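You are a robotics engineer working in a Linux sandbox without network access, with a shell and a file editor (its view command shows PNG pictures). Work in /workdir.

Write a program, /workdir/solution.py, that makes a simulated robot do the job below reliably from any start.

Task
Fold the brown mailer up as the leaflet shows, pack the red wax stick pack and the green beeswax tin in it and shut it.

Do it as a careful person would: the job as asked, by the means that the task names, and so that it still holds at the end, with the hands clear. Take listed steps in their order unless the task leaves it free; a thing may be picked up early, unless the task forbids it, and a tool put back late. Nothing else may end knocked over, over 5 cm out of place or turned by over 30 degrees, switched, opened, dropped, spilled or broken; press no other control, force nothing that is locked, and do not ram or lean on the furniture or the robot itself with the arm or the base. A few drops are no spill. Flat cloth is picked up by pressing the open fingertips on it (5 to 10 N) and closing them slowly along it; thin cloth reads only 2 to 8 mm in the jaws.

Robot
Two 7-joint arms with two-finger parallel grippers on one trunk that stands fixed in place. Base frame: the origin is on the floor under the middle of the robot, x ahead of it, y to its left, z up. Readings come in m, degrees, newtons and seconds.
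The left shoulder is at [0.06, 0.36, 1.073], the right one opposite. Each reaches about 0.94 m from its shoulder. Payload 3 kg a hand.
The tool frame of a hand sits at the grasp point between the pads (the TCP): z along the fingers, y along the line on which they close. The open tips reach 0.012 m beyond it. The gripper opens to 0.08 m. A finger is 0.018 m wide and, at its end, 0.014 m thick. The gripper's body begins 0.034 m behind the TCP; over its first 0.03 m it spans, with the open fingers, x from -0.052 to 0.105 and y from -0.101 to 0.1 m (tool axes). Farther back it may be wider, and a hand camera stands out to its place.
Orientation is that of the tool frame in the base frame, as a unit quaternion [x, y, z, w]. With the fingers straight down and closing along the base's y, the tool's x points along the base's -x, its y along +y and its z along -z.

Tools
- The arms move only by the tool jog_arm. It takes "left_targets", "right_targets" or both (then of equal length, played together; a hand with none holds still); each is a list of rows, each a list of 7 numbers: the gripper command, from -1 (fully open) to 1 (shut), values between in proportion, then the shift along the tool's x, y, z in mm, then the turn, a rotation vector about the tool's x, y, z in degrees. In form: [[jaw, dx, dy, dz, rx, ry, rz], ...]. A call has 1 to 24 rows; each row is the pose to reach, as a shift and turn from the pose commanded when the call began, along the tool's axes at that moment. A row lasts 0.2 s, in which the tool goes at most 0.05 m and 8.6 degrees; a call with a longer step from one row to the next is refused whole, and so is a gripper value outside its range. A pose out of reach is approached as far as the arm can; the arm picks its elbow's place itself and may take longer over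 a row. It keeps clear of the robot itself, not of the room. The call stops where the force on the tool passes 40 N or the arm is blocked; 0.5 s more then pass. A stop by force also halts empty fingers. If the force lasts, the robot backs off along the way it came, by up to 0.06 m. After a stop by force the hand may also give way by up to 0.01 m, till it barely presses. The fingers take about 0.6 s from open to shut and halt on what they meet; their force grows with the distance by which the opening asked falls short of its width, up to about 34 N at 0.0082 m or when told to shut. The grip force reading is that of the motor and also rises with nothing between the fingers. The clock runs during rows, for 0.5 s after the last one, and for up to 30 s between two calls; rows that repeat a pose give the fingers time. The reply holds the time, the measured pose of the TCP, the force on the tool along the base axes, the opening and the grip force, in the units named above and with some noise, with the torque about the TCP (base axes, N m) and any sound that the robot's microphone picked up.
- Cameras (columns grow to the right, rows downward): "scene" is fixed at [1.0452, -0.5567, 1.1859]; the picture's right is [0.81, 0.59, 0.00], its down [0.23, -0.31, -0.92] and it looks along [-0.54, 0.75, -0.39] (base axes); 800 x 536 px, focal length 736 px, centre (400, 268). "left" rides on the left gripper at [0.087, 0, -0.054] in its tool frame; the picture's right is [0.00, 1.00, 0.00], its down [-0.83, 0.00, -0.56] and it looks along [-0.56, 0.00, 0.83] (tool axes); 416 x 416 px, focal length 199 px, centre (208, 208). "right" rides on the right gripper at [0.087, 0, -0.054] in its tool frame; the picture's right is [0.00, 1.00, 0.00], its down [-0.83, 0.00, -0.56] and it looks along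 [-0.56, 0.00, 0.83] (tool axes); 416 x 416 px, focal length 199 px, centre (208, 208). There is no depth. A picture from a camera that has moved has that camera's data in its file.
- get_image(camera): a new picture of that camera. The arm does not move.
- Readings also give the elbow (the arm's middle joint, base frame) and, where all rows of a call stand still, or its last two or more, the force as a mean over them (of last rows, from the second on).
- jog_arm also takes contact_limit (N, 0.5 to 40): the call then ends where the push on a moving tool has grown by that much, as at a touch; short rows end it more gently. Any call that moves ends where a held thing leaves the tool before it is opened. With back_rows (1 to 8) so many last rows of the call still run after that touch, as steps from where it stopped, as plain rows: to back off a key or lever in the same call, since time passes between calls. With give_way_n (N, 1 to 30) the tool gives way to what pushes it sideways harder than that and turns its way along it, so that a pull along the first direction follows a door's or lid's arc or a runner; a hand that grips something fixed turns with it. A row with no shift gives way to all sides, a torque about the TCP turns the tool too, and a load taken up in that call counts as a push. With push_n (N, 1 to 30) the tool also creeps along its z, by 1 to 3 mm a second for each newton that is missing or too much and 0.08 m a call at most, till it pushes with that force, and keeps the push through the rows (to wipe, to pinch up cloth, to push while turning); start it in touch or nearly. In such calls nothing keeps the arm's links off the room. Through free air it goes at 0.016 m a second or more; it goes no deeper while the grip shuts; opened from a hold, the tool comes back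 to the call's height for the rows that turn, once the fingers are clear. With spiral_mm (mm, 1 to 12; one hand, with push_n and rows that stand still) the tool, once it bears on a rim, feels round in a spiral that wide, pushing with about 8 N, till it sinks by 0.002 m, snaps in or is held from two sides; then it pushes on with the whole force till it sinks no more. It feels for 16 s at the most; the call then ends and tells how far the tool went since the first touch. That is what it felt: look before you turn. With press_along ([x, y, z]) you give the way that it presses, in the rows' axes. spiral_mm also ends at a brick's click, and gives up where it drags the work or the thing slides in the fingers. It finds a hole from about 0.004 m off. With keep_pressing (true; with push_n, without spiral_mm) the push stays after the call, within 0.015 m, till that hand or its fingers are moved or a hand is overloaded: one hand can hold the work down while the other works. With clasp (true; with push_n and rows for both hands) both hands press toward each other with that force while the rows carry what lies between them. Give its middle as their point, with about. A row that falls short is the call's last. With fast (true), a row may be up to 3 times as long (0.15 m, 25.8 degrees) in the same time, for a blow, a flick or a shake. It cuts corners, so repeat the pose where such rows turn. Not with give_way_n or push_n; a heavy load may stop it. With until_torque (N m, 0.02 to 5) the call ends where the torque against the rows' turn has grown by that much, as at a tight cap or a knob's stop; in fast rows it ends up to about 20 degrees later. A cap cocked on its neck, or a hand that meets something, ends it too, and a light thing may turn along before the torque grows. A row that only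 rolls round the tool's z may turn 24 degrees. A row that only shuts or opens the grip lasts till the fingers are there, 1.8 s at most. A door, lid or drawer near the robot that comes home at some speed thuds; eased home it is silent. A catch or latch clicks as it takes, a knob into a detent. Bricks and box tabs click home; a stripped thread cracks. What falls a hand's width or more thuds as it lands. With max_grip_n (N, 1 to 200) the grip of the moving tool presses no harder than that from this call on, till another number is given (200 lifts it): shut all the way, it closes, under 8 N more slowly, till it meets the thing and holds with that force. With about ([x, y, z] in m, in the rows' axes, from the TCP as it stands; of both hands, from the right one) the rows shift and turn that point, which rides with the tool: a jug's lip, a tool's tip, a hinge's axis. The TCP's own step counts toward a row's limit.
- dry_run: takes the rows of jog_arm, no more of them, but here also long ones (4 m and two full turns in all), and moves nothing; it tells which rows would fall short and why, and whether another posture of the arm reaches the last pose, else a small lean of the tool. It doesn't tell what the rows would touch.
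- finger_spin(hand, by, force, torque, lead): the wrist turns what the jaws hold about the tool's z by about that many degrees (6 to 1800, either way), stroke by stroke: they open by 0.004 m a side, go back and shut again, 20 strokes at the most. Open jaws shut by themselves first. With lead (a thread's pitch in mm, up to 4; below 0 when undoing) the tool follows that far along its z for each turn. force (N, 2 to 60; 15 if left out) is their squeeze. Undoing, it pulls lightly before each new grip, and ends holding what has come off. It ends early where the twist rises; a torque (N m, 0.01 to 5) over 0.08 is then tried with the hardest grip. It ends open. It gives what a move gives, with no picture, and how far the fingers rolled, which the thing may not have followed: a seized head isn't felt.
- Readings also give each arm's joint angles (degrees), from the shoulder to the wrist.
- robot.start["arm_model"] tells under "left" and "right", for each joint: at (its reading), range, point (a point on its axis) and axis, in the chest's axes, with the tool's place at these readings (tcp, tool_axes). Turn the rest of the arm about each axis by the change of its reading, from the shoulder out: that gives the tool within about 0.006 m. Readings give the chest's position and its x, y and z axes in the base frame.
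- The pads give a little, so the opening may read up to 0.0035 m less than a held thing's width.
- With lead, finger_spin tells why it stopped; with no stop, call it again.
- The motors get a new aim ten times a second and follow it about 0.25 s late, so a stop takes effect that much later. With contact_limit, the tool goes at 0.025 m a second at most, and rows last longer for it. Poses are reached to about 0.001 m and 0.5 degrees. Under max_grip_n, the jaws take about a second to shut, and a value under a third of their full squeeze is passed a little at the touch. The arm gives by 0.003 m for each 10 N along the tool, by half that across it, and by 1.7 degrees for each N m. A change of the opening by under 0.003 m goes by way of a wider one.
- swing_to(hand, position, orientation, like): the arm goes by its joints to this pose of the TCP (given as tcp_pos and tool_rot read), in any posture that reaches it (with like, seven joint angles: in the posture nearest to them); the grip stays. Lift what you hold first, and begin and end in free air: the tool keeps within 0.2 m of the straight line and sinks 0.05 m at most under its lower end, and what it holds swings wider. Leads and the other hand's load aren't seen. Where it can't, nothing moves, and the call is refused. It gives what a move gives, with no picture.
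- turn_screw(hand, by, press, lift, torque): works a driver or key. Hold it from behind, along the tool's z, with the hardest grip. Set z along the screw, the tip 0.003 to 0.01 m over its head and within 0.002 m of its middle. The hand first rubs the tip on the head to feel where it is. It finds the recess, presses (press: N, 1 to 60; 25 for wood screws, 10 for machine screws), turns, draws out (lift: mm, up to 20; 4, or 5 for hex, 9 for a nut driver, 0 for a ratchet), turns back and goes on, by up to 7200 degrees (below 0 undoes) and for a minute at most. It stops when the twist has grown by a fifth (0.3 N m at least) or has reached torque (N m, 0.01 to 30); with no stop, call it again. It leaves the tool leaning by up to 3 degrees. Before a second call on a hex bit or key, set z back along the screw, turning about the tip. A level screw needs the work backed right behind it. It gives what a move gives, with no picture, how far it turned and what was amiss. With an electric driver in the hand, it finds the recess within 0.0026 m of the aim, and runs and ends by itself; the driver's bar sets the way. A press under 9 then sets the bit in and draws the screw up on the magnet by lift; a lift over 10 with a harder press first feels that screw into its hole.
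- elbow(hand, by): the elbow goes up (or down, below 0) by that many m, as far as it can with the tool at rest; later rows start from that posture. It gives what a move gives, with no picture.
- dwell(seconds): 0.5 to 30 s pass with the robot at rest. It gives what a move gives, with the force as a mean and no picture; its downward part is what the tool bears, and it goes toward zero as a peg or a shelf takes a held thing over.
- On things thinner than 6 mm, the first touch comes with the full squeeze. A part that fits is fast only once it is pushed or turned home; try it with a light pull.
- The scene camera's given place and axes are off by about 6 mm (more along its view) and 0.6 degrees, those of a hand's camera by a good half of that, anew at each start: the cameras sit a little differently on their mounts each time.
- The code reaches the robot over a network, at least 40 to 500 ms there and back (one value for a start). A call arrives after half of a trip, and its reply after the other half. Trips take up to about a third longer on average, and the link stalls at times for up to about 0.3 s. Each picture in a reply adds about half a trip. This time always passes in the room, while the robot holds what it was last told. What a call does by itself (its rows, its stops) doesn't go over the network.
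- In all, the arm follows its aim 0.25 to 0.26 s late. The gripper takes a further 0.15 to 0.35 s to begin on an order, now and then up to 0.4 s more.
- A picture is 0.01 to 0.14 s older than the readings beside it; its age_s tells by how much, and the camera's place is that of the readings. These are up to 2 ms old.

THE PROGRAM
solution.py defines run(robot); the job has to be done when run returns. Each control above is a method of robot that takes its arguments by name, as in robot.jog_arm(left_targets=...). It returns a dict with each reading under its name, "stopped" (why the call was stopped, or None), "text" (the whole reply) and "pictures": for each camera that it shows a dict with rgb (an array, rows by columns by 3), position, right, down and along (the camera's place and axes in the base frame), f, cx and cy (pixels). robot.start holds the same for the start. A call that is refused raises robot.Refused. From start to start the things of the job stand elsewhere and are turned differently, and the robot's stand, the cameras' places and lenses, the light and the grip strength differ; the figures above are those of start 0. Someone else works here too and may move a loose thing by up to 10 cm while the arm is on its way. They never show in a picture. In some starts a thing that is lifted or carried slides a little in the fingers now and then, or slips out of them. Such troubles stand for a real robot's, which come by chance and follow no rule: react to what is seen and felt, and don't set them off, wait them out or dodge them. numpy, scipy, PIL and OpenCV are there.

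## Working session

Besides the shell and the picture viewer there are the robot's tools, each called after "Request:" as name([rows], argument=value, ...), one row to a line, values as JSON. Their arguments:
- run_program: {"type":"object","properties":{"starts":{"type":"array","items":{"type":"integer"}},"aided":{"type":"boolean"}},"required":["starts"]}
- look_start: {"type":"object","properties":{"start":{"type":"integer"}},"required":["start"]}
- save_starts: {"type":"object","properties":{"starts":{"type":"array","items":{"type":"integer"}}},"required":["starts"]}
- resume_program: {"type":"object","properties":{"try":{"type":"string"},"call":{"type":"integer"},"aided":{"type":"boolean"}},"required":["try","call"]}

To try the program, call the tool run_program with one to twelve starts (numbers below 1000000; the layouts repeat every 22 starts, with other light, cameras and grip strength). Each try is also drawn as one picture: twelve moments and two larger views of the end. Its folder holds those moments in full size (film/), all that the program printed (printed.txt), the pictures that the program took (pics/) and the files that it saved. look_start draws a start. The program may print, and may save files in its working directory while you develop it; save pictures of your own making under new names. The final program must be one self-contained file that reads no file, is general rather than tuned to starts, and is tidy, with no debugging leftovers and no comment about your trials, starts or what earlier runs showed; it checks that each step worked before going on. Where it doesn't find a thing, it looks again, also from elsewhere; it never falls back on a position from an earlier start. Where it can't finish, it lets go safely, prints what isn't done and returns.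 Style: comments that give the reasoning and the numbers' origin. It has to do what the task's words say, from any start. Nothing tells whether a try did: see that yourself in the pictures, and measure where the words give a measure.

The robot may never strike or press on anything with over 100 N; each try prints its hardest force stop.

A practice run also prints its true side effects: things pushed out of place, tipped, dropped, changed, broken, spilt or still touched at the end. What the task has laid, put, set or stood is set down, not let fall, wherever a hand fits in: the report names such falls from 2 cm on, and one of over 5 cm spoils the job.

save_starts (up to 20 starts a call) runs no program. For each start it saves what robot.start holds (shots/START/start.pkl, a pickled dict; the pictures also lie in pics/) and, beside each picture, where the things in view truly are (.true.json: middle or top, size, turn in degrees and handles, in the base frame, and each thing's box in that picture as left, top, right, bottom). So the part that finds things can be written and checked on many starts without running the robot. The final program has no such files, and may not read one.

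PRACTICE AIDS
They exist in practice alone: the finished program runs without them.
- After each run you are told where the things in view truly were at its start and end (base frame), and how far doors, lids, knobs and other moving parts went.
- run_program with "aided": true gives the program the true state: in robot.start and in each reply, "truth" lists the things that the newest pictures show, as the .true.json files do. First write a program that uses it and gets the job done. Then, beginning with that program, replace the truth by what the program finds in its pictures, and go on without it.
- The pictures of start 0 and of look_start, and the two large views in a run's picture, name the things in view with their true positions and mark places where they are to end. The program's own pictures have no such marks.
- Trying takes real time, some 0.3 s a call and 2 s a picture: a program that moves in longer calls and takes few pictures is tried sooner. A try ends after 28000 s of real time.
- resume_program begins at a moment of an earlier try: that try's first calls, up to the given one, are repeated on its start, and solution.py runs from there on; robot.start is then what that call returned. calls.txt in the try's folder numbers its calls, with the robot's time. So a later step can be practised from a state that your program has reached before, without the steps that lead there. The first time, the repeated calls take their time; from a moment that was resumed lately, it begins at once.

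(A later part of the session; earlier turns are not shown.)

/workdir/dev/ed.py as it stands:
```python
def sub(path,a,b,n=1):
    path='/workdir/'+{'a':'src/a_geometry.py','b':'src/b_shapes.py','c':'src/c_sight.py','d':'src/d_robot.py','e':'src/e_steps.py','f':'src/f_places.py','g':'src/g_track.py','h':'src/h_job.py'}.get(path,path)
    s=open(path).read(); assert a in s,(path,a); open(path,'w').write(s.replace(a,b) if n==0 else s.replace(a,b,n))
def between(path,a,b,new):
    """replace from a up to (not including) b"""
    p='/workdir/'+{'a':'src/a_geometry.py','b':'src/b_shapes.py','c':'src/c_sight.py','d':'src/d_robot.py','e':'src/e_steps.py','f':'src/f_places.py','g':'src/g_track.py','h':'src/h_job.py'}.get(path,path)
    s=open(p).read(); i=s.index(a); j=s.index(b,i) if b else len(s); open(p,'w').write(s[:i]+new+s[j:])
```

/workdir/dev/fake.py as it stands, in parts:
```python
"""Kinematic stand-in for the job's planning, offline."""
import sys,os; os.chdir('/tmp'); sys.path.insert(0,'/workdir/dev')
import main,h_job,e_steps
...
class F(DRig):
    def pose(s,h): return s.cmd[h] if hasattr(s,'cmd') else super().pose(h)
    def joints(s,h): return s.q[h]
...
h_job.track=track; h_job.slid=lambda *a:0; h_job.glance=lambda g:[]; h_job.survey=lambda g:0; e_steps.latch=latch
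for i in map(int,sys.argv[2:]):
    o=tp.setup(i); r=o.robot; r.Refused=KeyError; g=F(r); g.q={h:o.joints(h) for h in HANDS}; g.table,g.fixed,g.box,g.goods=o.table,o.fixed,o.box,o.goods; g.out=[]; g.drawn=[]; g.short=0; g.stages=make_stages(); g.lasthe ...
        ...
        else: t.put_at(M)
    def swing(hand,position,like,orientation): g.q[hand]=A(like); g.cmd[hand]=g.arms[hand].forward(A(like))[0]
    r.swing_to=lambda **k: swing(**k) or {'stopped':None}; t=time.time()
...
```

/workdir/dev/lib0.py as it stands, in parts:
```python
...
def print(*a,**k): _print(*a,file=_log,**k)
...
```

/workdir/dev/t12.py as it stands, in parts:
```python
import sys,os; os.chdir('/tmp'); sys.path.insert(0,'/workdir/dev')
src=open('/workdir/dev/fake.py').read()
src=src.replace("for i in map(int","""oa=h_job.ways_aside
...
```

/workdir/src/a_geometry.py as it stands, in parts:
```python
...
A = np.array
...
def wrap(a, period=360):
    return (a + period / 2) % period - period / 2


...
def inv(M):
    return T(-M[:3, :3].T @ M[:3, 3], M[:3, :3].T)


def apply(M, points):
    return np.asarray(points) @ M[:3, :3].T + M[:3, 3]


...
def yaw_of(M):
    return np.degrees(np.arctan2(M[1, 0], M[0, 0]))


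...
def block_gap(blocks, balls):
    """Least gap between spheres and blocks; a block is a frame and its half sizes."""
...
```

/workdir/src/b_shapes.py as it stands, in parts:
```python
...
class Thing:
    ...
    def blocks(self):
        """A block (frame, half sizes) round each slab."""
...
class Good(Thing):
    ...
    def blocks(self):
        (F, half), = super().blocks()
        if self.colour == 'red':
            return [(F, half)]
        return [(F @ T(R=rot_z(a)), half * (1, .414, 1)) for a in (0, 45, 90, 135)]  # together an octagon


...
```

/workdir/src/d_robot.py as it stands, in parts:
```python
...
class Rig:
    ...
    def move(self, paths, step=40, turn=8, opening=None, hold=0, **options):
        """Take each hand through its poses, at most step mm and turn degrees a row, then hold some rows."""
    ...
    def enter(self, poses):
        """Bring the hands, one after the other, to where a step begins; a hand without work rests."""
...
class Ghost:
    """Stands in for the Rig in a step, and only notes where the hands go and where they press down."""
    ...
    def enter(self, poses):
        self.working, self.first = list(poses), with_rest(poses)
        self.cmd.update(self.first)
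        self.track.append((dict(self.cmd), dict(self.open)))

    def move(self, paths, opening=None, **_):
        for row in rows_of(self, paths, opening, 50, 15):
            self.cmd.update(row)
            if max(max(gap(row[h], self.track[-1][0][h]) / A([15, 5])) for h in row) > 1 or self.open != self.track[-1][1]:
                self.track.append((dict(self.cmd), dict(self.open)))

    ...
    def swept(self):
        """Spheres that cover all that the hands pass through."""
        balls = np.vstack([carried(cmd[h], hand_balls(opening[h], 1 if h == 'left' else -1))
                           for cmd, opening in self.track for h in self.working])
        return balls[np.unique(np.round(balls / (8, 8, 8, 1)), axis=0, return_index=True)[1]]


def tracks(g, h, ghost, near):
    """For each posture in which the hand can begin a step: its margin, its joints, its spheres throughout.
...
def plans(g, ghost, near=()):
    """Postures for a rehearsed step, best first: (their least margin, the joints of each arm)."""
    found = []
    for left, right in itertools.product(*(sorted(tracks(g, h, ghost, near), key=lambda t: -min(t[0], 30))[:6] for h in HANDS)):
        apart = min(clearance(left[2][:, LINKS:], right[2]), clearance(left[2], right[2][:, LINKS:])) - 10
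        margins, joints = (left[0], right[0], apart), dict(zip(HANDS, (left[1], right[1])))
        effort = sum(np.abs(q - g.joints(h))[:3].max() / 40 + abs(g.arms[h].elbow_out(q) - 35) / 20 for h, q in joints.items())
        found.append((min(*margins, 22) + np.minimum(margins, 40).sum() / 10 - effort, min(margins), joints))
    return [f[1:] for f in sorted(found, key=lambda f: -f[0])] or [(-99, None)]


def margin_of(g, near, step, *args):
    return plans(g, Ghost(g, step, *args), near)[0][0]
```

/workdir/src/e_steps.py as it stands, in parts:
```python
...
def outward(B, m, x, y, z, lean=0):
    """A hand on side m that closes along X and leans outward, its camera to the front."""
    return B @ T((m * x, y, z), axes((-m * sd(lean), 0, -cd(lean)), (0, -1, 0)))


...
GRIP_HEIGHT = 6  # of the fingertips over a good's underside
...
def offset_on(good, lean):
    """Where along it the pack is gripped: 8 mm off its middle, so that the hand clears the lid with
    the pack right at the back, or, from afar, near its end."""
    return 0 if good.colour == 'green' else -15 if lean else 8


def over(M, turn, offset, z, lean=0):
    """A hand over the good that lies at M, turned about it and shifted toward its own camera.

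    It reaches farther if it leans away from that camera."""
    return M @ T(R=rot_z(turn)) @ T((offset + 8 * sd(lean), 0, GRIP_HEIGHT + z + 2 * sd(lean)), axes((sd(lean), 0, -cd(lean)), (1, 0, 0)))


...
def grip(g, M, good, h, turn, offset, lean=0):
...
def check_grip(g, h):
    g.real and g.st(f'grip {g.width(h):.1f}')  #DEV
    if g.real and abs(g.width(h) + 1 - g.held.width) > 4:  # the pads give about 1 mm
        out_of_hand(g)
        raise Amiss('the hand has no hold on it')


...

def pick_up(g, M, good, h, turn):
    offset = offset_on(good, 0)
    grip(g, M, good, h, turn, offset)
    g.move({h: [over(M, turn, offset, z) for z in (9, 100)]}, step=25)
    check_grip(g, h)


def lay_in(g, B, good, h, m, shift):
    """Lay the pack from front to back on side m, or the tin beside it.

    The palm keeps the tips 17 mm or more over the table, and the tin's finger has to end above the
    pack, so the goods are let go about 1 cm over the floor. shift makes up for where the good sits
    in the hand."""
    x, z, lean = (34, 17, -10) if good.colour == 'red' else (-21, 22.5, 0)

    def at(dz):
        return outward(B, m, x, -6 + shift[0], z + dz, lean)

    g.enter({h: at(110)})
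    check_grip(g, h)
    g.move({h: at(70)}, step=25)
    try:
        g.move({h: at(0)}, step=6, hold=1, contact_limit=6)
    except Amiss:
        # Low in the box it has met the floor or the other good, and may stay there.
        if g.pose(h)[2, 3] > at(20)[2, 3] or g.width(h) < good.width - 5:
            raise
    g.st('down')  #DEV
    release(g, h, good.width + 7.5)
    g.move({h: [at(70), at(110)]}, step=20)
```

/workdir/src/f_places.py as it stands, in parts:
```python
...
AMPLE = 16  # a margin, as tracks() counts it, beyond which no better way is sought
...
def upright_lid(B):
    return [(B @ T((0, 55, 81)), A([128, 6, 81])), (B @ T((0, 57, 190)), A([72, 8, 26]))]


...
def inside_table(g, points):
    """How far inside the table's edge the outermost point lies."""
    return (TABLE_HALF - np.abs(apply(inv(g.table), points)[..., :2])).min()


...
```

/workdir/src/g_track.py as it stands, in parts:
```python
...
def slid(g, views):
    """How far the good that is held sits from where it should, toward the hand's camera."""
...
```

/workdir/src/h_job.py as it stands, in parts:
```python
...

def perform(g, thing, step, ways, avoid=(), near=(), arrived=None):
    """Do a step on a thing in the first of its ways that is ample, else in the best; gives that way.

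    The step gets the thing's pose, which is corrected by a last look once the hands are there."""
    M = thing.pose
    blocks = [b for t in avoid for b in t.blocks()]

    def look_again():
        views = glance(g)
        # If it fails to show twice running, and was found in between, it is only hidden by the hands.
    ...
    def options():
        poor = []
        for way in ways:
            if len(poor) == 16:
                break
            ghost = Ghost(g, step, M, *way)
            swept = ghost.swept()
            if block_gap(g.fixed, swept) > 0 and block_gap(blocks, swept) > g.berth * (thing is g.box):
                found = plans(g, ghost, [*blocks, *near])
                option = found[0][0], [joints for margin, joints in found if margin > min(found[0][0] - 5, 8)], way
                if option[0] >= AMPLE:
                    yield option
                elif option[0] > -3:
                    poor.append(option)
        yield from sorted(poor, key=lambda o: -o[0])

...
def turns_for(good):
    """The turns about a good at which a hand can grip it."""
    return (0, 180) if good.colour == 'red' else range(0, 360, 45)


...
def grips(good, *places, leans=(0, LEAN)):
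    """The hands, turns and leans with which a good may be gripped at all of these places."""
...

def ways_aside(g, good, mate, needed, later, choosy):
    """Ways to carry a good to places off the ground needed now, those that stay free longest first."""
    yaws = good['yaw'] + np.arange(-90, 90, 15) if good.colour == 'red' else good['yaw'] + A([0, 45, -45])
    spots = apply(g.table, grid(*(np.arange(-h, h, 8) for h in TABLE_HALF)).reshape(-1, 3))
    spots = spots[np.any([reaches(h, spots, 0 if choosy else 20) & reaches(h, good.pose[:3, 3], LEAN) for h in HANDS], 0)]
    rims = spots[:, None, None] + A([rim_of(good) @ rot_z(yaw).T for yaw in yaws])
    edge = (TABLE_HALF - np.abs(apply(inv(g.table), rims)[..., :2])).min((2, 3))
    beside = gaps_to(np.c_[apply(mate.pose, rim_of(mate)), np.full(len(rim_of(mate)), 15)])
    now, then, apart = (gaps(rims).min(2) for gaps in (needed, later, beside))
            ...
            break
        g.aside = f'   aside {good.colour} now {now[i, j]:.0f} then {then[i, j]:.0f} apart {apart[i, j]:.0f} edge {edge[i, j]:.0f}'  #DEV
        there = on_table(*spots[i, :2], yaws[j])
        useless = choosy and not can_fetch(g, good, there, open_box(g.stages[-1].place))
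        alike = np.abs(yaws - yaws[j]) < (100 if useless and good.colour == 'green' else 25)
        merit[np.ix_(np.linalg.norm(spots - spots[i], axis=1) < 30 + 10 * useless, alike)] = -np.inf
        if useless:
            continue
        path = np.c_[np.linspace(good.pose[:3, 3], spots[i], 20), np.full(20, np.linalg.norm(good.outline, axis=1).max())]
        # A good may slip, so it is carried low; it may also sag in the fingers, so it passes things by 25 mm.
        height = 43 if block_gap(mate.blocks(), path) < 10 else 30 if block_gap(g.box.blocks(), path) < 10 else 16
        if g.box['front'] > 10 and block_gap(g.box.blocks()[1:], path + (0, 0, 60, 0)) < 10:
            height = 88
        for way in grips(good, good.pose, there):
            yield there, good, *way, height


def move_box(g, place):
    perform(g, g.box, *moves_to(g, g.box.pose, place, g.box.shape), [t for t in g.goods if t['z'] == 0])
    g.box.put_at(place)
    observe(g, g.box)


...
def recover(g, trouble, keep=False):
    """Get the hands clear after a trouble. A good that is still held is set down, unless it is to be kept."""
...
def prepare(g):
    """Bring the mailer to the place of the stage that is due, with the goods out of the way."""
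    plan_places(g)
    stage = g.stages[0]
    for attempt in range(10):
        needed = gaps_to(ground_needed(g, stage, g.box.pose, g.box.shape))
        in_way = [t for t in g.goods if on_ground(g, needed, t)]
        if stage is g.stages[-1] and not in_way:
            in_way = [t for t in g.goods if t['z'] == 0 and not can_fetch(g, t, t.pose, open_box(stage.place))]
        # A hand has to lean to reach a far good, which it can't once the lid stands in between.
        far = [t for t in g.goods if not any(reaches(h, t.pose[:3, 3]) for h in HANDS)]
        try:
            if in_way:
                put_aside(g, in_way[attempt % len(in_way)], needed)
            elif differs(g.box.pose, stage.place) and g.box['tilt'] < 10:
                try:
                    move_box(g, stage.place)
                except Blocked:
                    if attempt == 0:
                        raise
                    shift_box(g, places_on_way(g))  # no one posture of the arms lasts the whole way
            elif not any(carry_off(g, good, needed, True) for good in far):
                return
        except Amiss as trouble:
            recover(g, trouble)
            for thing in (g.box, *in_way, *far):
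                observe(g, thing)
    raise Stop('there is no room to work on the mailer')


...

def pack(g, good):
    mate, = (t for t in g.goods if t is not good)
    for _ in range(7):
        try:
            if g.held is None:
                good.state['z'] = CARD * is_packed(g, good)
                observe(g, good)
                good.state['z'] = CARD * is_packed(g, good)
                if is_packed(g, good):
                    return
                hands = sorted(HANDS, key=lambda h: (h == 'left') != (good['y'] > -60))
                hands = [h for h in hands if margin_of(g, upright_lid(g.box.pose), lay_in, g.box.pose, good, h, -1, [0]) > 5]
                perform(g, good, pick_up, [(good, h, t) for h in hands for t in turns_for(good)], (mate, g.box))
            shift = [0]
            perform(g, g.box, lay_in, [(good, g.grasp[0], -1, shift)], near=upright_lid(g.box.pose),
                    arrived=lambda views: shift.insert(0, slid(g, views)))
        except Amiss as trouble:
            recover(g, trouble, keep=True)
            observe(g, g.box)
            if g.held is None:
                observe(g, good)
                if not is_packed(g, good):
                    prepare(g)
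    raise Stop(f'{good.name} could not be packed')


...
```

```bash
cd /workdir && cp -r src /tmp/src_bak_095 && cat > /tmp/e.py <<'EOF'
import sys; sys.path.insert(0,'/workdir/dev')
from ed import *
between('e',"def pick_up(","    g.move({h: at(70)}, step=25)",'''def pick_up(g, M, good, h, turn):
    offset = offset_on(good, 0)
    grip(g, M, good, h, turn, offset)
    g.move({h: [over(M, turn, offset, z) for z in (9, 100)]}, step=25)
    check_grip(g, h)


def in_box(B, good, dy, dz):
    """The hand that lays the pack from front to back on the left, or the tin beside it.

    The palm keeps the tips 17 mm or more over the table, and the tin's finger has to end above the
    pack, so the goods are let go about 1 cm over the floor."""
    x, z, lean = (34, 17, -10) if good.colour == 'red' else (-21, 22.5, 0)
    return outward(B, -1, x, dy - 6, z + dz, lean)


def over_box(B, good):
    """Where that hand waits for a last look, clear of the standing lid."""
    return in_box(B, good, -10, 105)


def fetch(g, M, good, h, turn, B, via, height):
    """Carry a good low to the point via beside the mailer at B, and lift it over the wall only there."""
    offset = offset_on(good, 0)
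    grip(g, M, good, h, turn, offset)
    beside = [outward(B, 1, *via, z) for z in (GRIP_HEIGHT + height, 100)]
    g.move({h: [over(M, turn, offset, height), *beside, over_box(B, good)]}, step=25)
    check_grip(g, h)


def lay_in(g, B, good, h, shift):
    """shift makes up for where the good sits in the hand."""
    def at(dz):
        return in_box(B, good, shift[0], dz)

    g.enter({h: over_box(B, good)})
    check_grip(g, h)
''')
sub('h','''def perform(g, thing, step, ways, avoid=(), near=(), arrived=None):
    """Do a step on a thing in the first of its ways that is ample, else in the best; gives that way.''','''def perform(g, thing, step, ways, avoid=(), near=(), arrived=None, ample=AMPLE, least=-3):
    """Do a step on a thing in the first of its ways whose margin is ample, else in the best; gives that way.''')
sub('h',"if option[0] >= AMPLE:","if option[0] >= ample:")
sub('h',"elif option[0] > -3:","elif option[0] > least:")
between('h',"        path = np.c_[np.linspace(good.pose","def move_box",'''        height = carry_height(g, good, mate, spots[i])
        for way in grips(good, good.pose, there):
            yield there, good, *way, height


''')
sub('h',"def ways_aside(",'''def carry_height(g, good, mate, spot):
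    """A good may slip, so it is carried low; it may also sag in the fingers, so it passes things by 25 mm."""
    path = np.c_[np.linspace(good.pose[:3, 3], spot, 20), np.full(20, np.linalg.norm(good.outline, axis=1).max())]
    if g.box['front'] > 10 and block_gap(g.box.blocks()[1:], path + (0, 0, 60, 0)) < 15:
        return 88
    return 43 if block_gap(mate.blocks(), path) < 15 else 30 if block_gap(g.box.blocks(), path) < 15 else 16


def ways_aside(''')
sub('h',"def pack(g, good):",'''def ways_to_box(g, good, mate, hands):
    """Ways to fetch a good: with little turning, and lifted as near to the mailer as can be."""
    B = g.box.pose
    here = apply(inv(B), good.pose[:3, 3])
    side = np.sign(here[0])
    vias = [p for p in A([(170, -40, 0), (130, -130, 0), (240, -10, 0)]) * (side, 1, 1) if inside_table(g, apply(B, p)) > 30]
    vias = sorted([*vias, here], key=lambda p: np.linalg.norm(p - here) + 2 * np.linalg.norm(p))
    turns = sorted(turns_for(good), key=lambda turn: abs(wrap(good['yaw'] + turn - yaw_of(B) + 90)))[:3]
    for h, via, turn in itertools.product(hands, vias, turns):
        yield good, h, turn, B, via[:2], carry_height(g, good, mate, apply(B, via))


def pack(g, good):''')
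between('h',"                hands = [h for h in hands if margin_of","        except Amiss as trouble:\n            recover(g, trouble, keep=True)",'''                hands = [h for h in hands if margin_of(g, upright_lid(g.box.pose), lay_in, g.box.pose, good, h, [0]) > 5]
                try:
                    perform(g, good, fetch, ways_to_box(g, good, mate, hands), (mate, g.box), ample=12, least=5)
                except Blocked:  # the arm will have to change its posture on the way
                    perform(g, good, pick_up, [(good, h, t) for h in hands for t in turns_for(good)], (mate, g.box))
            shift = [0]
            perform(g, g.box, lay_in, [(good, g.grasp[0], shift)], near=upright_lid(g.box.pose),
                    arrived=lambda views: shift.insert(0, slid(g, views)))
''')
sub('d','''        found.append((min(*margins, 22)''','''        if g.held:  # a change of posture would swing the good high and wide
            effort += min(np.abs(joints[g.grasp[0]] - g.joints(g.grasp[0])).max(), 15)
        found.append((min(*margins, 22)''')
sub('dev/fake.py',"    def swing(hand,position,like,orientation): ","    def swing(hand,position,like,orientation): g.held and hand==g.grasp[0] and g.out.append('SW'); ")
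EOF
python3 /tmp/e.py; cd dev; time ./F 0 1 2 3 4 5 6 7 8 9 10 11 12 13 14 15 16 17 18 19 20 21
```

```text
1* seas17 g(20,20,395,128) seas17 r(21,14,29,66)* drbyfr17* stba19* lain14 lain14 fowi14 fowi14  8s
0 seas17 r(50,16,141,53) seas16 g(22,22,28,142)** foea19 sqwa16 drbysi16* fe16 lain14 fe16 lain14 fowi14 fowi14  8s
3 r(22,16,46,29) g(77,18,25,38)** foea18 foea15* fe13 lain14 SW lain14 fowi14 fowi14  9s
2 g(47,13,476,24)** foea14 foea10 rosi15 drbysi17* fe17 lain14 SW SW lain14 SW fowi14 fowi14 short 82 12s
4 seas16 r(68,66,28,36) seas16 g(163,163,29,38)* raba16* foea19 foea12 fe17 lain14 fe17 lain14 fowi14 fowi14  10s
TROUBLE the mailer is out of reach
5 seas16 r(21,21,190,33) seas16 g(20,17,26,22) drbyfr16* crba17* !-85 r(19,19,108,31)** lain14 lain14 fowi14 fowi14  14s
TROUBLE the mailer is out of reach
6 seas18 r(22,22,32,40) seas18 g(23,23,32,126)* crba19* foea18 foea18 !-93** lain14 lain14 fowi14 fowi14  17s
8 seas16 r(22,17,81,31) seas16 g(100,100,28,30)** foea18 foea19 fe17 lain14 fe17 lain14 fowi14 fowi14  8s
7 seas17 r(35,14,90,32) g(17,17,95,30)** foea19* foea19 drbysi17* lain12 fe12 lain12 fowi14 fowi14  25s
9 seas16 r(32,16,118,83) seas16 g(23,16,29,30)** foea16 fe17 lain14 fe17 lain14 fowi14 fowi14  8s
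11 r(17,17,355,36) g(38,14,443,14) slbl17*** foea17 drbyfr19* fe17 lain14 lain14 SW fowi14 fowi14  15s
10* r(20,20,33,31) g(84,19,29,54)* foea12** lain14 lain14 fowi14 fowi14  18s
TROUBLE the mailer is out of reach
12 seas16 r(22,22,249,30) drbyfr17** !-81 fe17 lain14 fe17 lain14 fowi14 fowi14  10s
13 seas17 r(46,15,192,33) g(21,21,360,80)*** foea17 foea11 foea19 piup17 lain14 SW fe18 lain14 fowi14 fowi14  13s
14 stfr15 r(25,25,392,44) g(24,17,73,40)** crfr16 foea14 fe16 lain14 fe16 lain14 fowi14 fowi14  7s
16 seas17 r(29,18,103,53) g(16,16,177,14)** foea14 foea10 rosi16 drbysi17* fe17 lain14 lain14 fowi14 fowi14  13s
15 r(12,12,244,33) g(29,14,259,38)** crfr11 foea19 foea6 foea9* rosi18* lain14 fe15 lain14 fowi14 fowi14  20s
17 slbl18* g(23,23,474,30) r(16,16,145,103)* r(95,20,47,95)** foea18 lain14 SW lain14 fowi14 fowi14  10s
18 seas13 g(34,16,457,38) drbyfr13** fe17 lain14 lain14 SW fowi14 fowi14  7s
TROUBLE the mailer is out of reach
19* seas17 g(142,80,23,30)* seas19 r(21,18,9,24)** !-84 fe17 lain14 fe17 lain14 fowi14 fowi14  10s
20 r(45,15,420,122) seas18 g(15,14,64,32)** foea19 foea12 fe12 lain9 SW lain12 fowi14 fowi14  11s
21 r(20,20,424,63) g(50,20,44,96) slbl13* stfr17* crfr17 foea13** fe18 lain14 fe18 lain14 fowi14 fowi14  27s
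real	2m37.534s
user	4m44.473s
sys	0m1.933s
```

```bash
cd /workdir/dev && cat > /tmp/e.py <<'EOF'
import sys; sys.path.insert(0,'/workdir/dev')
from ed import *
sub('dev/fake.py',"g.out.append('SW')","g.out.append(f'SW{np.abs(g.q[hand]-like).max():.0f}z{position[2]*1000-740:.0f}')")
sub('dev/fake.py',"for i in map(int,sys.argv[2:]):","""if os.environ.get('WAYS'):
    w0=h_job.ways_to_box
    def w1(g,good,mate,hands):
        print(good.colour,hands,good.pose[:2,3].round(),round(good['yaw']),'box',g.box.pose[:2,3].round(),round(g.box['yaw']),'rel',apply(inv(g.box.pose),good.pose[:3,3]).round())
        for w in w0(g,good,mate,hands):
            gh=Ghost(g,fetch,good.pose,*w); sw=gh.swept(); bl=mate.blocks()+g.box.blocks()
            print('   ',w[1],w[2],w[4].round(),w[5],f'fixed {block_gap(g.fixed,sw):.0f} blocks {block_gap(bl,sw):.0f} plan {plans(g,gh,bl)[0][0]:.0f}',[round(t[0]) for t in tracks(g,w[1],gh,bl)])
            yield w
    h_job.ways_to_box=w1
for i in map(int,sys.argv[2:]):""")
EOF
python3 /tmp/e.py; export OMP_NUM_THREADS=1; (WAYS=1 python3 fake.py q 2 3 11 20 > /tmp/o1.txt & WAYS=1 python3 fake.py q 13 17 18 > /tmp/o2.txt; wait); cat /tmp/o1.txt /tmp/o2.txt | sed -E 's/^([0-9]+) .*rosi/\1 .. rosi/'
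```

```text
red ['left', 'right'] [509. 257.] 48 box [560. -90.] -75 rel [-348.   41.    0.]
    left 180 [-170.  -40.] 16 fixed 75 blocks 3 plan 17 [33, 10, 6, 21, 5, 31, 8]
green ['right', 'left'] [ 662. -275.] 3 box [560. -90.] -75 rel [205.  51.   0.]
    right 180 [205.  51.] 16 fixed 131 blocks -23 plan 22 [36, 36, 36, 35, 36, 11, 36, 36, 19, 35, 11]
    right 225 [205.  51.] 16 fixed 131 blocks -23 plan 22 [36, 36, 36, 36, 35, 36, 11, 36, 36, 4, 35, 11]
    right 135 [205.  51.] 16 fixed 100 blocks -23 plan 22 [36, 36, 36, 34, 36, 11, 36, 36, 19, 34, 11]
    left 180 [205.  51.] 16 fixed 131 blocks -23 plan -99 []
    left 225 [205.  51.] 16 fixed 131 blocks -23 plan -99 []
    left 135 [205.  51.] 16 fixed 100 blocks -23 plan -99 []
2 .. rosi30 drbysi17* fe17 lain14 SW77z573 SW77z204 piup22 lain14 SW228z350 fowi14 fowi14 shli50 short 82 12s
red ['left', 'right'] [414. 269.] 38 box [560.  30.] -95 rel [-225. -166.    0.]
    left 180 [-130. -130.] 16 fixed 279 blocks 18 plan 10 [8, 6, 9, 2, 10, 11, 6, 8, 2, 10, 10]
    left 0 [-130. -130.] 16 fixed 219 blocks 18 plan 13 [10, 12, 6, 13, -5, 4, 12, 13, -5]
green ['left', 'right'] [499. 342.] 139 box [560.  30.] -95 rel [-306.  -88.    0.]
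    left 45 [-170.  -40.] 16 fixed 172 blocks 3 plan 22 [28, 34, 36, 30, 38, 25, 11, 15, 23, 3, 27, 11]
3 .. rosi30 drbysi22* fe13 lain14 SW4z204 fe22 lain14 fowi14 fowi14 shli50 short 0 9s
red ['right', 'left'] [ 673. -287.] -23 box [590.  30.] -95 rel [308. 110.   0.]
    right 180 [170. -40.] 16 fixed 13 blocks 3 plan 17 [5, 32, 32, 32, 32, 32, 11, -11, 4, 9, 11]
green ['left', 'right'] [777. 209.] 98 box [590.  30.] -95 rel [-195.  170.    0.]
    left 90 [-195.  170.] 16 fixed -1 blocks -15 plan 11 [11, 11, 11, 11, 11, 6, -1, 11, 11, 6]
    left 45 [-195.  170.] 16 fixed 12 blocks -15 plan 11 [11, 11, 11, 11, 11, 11, 6, 11, 11, 6]
    left 135 [-195.  170.] 16 fixed 1 blocks -15 plan 11 [11, 11, 11, 11, 11, 6, 0, 11, 11, 6]
    left 90 [-170.  -40.] 16 fixed -1 blocks -23 plan 15 [15, 15, 15, 15, 15, 6, -2, 12, 15, 6]
    left 45 [-170.  -40.] 16 fixed 30 blocks -26 plan 15 [15, 15, 15, 15, 15, 15, 6, 10, 15, 6]
    left 135 [-170.  -40.] 16 fixed 15 blocks -21 plan 15 [15, 15, 15, 15, 15, 6, 0, 12, 15, 6]
    left 90 [-130. -130.] 88 fixed -1 blocks -14 plan 22 [36, 40, 30, 24, 23, 6, -2, 12, 21, 6]
    left 45 [-130. -130.] 88 fixed 30 blocks -15 plan 22 [34, 34, 34, 30, 24, 23, 6, 9, 20, 6]
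    left 135 [-130. -130.] 88 fixed 15 blocks -12 plan 22 [36, 40, 30, 24, 23, 6, 0, 12, 21, 6]
    right 90 [-195.  170.] 16 fixed -1 blocks -15 plan -99 []
    right 45 [-195.  170.] 16 fixed 12 blocks -15 plan -99 []
    right 135 [-195.  170.] 16 fixed 1 blocks -15 plan -99 []
    right 90 [-170.  -40.] 16 fixed -1 blocks -23 plan -99 []
    right 45 [-170.  -40.] 16 fixed 30 blocks -26 plan -99 []
    right 135 [-170.  -40.] 16 fixed 15 blocks -21 plan -99 []
    right 90 [-130. -130.] 88 fixed -1 blocks -14 plan -99 []
    right 45 [-130. -130.] 88 fixed 30 blocks -15 plan -99 []
    right 135 [-130. -130.] 88 fixed 15 blocks -12 plan -99 []
11 .. rosi23 fe17 lain14 piup22 lain14 SW57z280 fowi14 fowi14 shli50 short 0 18s
red ['right', 'left'] [ 589. -321.] -42 box [605. -30.] -110 rel [279.  85.   0.]
    right 180 [170. -40.] 16 fixed 73 blocks 2 plan 12 [12, 50, 46, 48, 36, 43, 12, 12, 20, -1, 25, 12]
    right 0 [170. -40.] 16 fixed 10 blocks 3 plan 12 [45, 50, 42, 39, 41, -4, 11, 25, -4]
    right 180 [240. -10.] 43 fixed 73 blocks 16 plan 12 [11, 44, 46, 40, 38, 35, 14, 11, 20, -2, 25, 14]
    right 0 [240. -10.] 43 fixed 10 blocks 16 plan 12 [37, 43, 34, 40, 34, 5, 7, 23, 5]
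    right 180 [279.  85.] 16 fixed 69 blocks -11 plan 12 [11, 28, 28, 28, 28, 28, 14, 11, 19, -2, 25, 14]
    right 0 [279.  85.] 16 fixed 10 blocks -11 plan 12 [28, 28, 28, 28, 28, 2, 9, 24, 2]
    right 180 [ 130. -130.] 16 fixed 73 blocks 6 plan 12 [12, 27, 23, 36, 22, 31, 10, 12, 21, -1, 22, 10]
    right 0 [ 130. -130.] 16 fixed 10 blocks 18 plan 12 [33, 27, 30, 22, 30, -5, 13, 22, -5]
    left 180 [170. -40.] 16 fixed 73 blocks 2 plan -99 []
    left 0 [170. -40.] 16 fixed 10 blocks 3 plan -99 []
    left 180 [240. -10.] 43 fixed 73 blocks 16 plan -99 []
    left 0 [240. -10.] 43 fixed 10 blocks 16 plan -99 []
    left 180 [279.  85.] 16 fixed 69 blocks -11 plan -99 []
    left 0 [279.  85.] 16 fixed 10 blocks -11 plan -99 []
    left 180 [ 130. -130.] 16 fixed 73 blocks 6 plan -99 []
    left 0 [ 130. -130.] 16 fixed 10 blocks 18 plan -99 []
green ['right', 'left'] [ 437. -293.] 89 box [605. -30.] -110 rel [305. -68.   0.]
    right 90 [170. -40.] 16 fixed 10 blocks 3 plan 12 [17, 14, 16, 10, 18, 5, 7, 14, 16, 3, 18, 7]
    right 45 [170. -40.] 16 fixed 3 blocks 3 plan 12 [8, 9, 8, 10, 10, 5, 13, 9, 8, 9, 10, -4, 13]
    right 135 [170. -40.] 16 fixed 5 blocks 3 plan 12 [14, 16, 10, 18, 5, 1, 14, 16, -6, 18, 1]
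    right 90 [ 130. -130.] 16 fixed 10 blocks 19 plan 12 [17, 14, 16, 10, 18, 5, 4, 14, 16, 4, 18, 4]
    right 45 [ 130. -130.] 16 fixed 3 blocks 19 plan 10 [8, 9, 8, 10, 10, 5, 11, 9, 8, 10, 10, -4, 11]
    right 135 [ 130. -130.] 16 fixed 5 blocks 19 plan 12 [14, 16, 10, 18, 5, -4, 14, 16, -3, 18, -4]
    right 90 [240. -10.] 16 fixed 10 blocks 17 plan 12 [17, 14, 16, 10, 18, 5, 11, 14, 16, 2, 18, 11]
    right 45 [240. -10.] 16 fixed 3 blocks 17 plan 12 [8, 9, 8, 10, 10, 5, 14, 9, 8, 8, 10, -5, 14]
    right 135 [240. -10.] 16 fixed 5 blocks 17 plan 12 [14, 16, 10, 18, 5, 5, 13, 16, -7, 18, 5]
    right 90 [305. -68.] 16 fixed -5 blocks 19 plan 12 [17, 13, 16, 6, 18, 3, 18, 12, 16, -4, 18, -14, 18]
    right 45 [305. -68.] 16 fixed -8 blocks 19 plan 12 [8, 9, 8, 8, 10, 4, 14, 9, 8, 1, 10, -12, 14]
    right 135 [305. -68.] 16 fixed -5 blocks 19 plan 12 [11, 16, 4, 18, 3, 11, 9, 16, -13, 18, 11]
    left 90 [170. -40.] 16 fixed 10 blocks 3 plan 45 [50, 36, 50, 21, 50, 5]
20 .. rosi27 fe12 lain9 SW6z204 fe45 lain12 fowi14 fowi14 shli50 short 0 13s
red ['left', 'right'] [789. 171.] -45 box [560.  30.] -105 rel [-196.  185.    0.]
    left 180 [-196.  185.] 16 fixed -1 blocks -18 plan 8 [8, 8, 8, 8, 8, 8, 5, -2, 7, 5]
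    left 0 [-196.  185.] 16 fixed -21 blocks -18 plan -99 []
    left 180 [-170.  -40.] 88 fixed 11 blocks -14 plan 17 [17, 17, 17, 17, 17, 15, 5, 2, 10, 5]
    left 0 [-170.  -40.] 88 fixed -2 blocks -8 plan -99 []
    left 180 [-130. -130.] 88 fixed 11 blocks -16 plan 17 [17, 17, 17, 17, 17, 15, 5, 2, 10, 5]
    left 0 [-130. -130.] 88 fixed -3 blocks -15 plan -99 []
    right 180 [-196.  185.] 16 fixed -1 blocks -18 plan -99 []
    right 0 [-196.  185.] 16 fixed -21 blocks -18 plan -99 []
    right 180 [-170.  -40.] 88 fixed 11 blocks -14 plan -99 []
    right 0 [-170.  -40.] 88 fixed -2 blocks -8 plan -99 []
    right 180 [-130. -130.] 88 fixed 11 blocks -16 plan -99 []
    right 0 [-130. -130.] 88 fixed -3 blocks -15 plan -99 []
green ['right', 'left'] [ 669. -253.] -4 box [560.  30.] -105 rel [245. 179.   0.]
    right 180 [170. -40.] 16 fixed 36 blocks -13 plan 18 [34, 34, 34, 34, 34, 10, -2, 11, 18, 10]
    right 135 [170. -40.] 16 fixed 21 blocks -22 plan 18 [34, 34, 34, 34, 34, 10, 3, 13, 19, 10]
    right 225 [170. -40.] 16 fixed 30 blocks -4 plan 18 [-15, 34, 34, 34, 34, 34, 10, 9, 18, 10]
    right 180 [245. 179.] 16 fixed 36 blocks -16 plan 18 [18, 18, 18, 18, 18, 10, -2, 11, 18, 10]
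    right 135 [245. 179.] 16 fixed 21 blocks -16 plan 18 [18, 18, 18, 18, 18, 10, 4, 14, 18, 10]
    right 225 [245. 179.] 16 fixed 30 blocks -16 plan 18 [18, 18, 18, 18, 18, 10, 8, 18, 10]
    right 180 [240. -10.] 16 fixed 36 blocks 14 plan 18 [38, 42, 33, 34, 31, 10, -3, 10, 18, 10]
13 .. rosi28 piup17 lain14 SW56z274 fe18 lain14 fowi14 fowi14 shli50 short 0 14s
red ['right', 'left'] [ 803. -233.] -153 box [575. -60.] -75 rel [226. 175.   0.]
    right 0 [226. 175.] 16 fixed 91 blocks -26 plan 10 [10, 10, 10, 10, 10, 10, 5, -4, 9, 10, 5]
    right 180 [226. 175.] 16 fixed 62 blocks -26 plan -99 []
    left 0 [226. 175.] 16 fixed 91 blocks -26 plan -99 []
    left 180 [226. 175.] 16 fixed 62 blocks -26 plan -99 []
green ['right', 'left'] [ 746. -357.] -9 box [575. -60.] -75 rel [331.  88.   0.]
    right 225 [331.  88.] 16 fixed 148 blocks 3 plan 22 [40, 40, 40, 40, 29, 40, 8, 21, 38, -12, 29, 8]
17 .. rosi30 piup22 lain14 SW38z344 fe22 lain14 fowi14 fowi14 shli50 short 0 10s
red ['left', 'right'] [629. 250.] 172 box [590. -30.] -80 rel [-269.   87.    0.]
    left 0 [-170.  -40.] 16 fixed 33 blocks 3 plan 17 [50, 50, 50, 50, 38, 50, 12, -3, 5, 8]
green ['right', 'left'] [ 703. -270.] -131 box [590. -30.] -80 rel [256.  70.   0.]
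    right 315 [256.  70.] 16 fixed 137 blocks -2 plan 22 [36, 36, 36, 32, 36, 9, 15, 28, -12, 32, 9]
    right 0 [256.  70.] 16 fixed 131 blocks -2 plan 22 [36, 36, 36, 36, 32, 36, 9, 8, 25, 32, 9]
    right 270 [256.  70.] 16 fixed 114 blocks -2 plan 22 [36, 36, 36, 31, 36, 9, 21, 30, 4, 31, 9]
    left 315 [256.  70.] 16 fixed 137 blocks -2 plan -99 []
    left 0 [256.  70.] 16 fixed 131 blocks -2 plan -99 []
    left 270 [256.  70.] 16 fixed 114 blocks -2 plan -99 []
18 .. rosi30 fe17 lain14 piup22 lain14 SW50z350 fowi14 fowi14 shli50 short 0 8s
```

```bash
cd /workdir; ls; ls dev; wc -l src/*; diff -rq src /tmp/src_bak_095
```

```text
__pycache__
dev
pics
runs
shots
solution.py
src
start0
BG
F
L
M
O
P
S
W
__pycache__
arm.py
build.py
card.py
dbg.py
ds.py
e1.py
e2.py
ed.py
exp.py
exp_main.py
fake.py
fold.py
fold_v2.py
lay.py
lib0.py
lint.py
log.txt
main.py
mk.sh
model.pkl
pc.py
plan.py
probe.py
reach.py
rig.py
sol_main.py
t1.py
t10.py
t11.py
t12.py
t2.py
t3.py
t4.py
t5.py
t6.py
t7.py
t8.py
t9.py
tables.pkl
tp.py
tv.py
v1.py
v2.py
v3.py
virt.py
viz.py
w1.py
w2.py
w3.py
w4.py
w5.py
w6.py
w7.py
w8.py
w9.py
      0 src/__pycache__
    151 src/a_geometry.py
    108 src/b_shapes.py
    333 src/c_sight.py
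    489 src/d_robot.py
    663 src/e_steps.py
    170 src/f_places.py
    159 src/g_track.py
    515 src/h_job.py
   2588 total
Files src/d_robot.py and /tmp/src_bak_095/d_robot.py differ
Files src/e_steps.py and /tmp/src_bak_095/e_steps.py differ
Files src/h_job.py and /tmp/src_bak_095/h_job.py differwc: src/__pycache__: Is a directory
```

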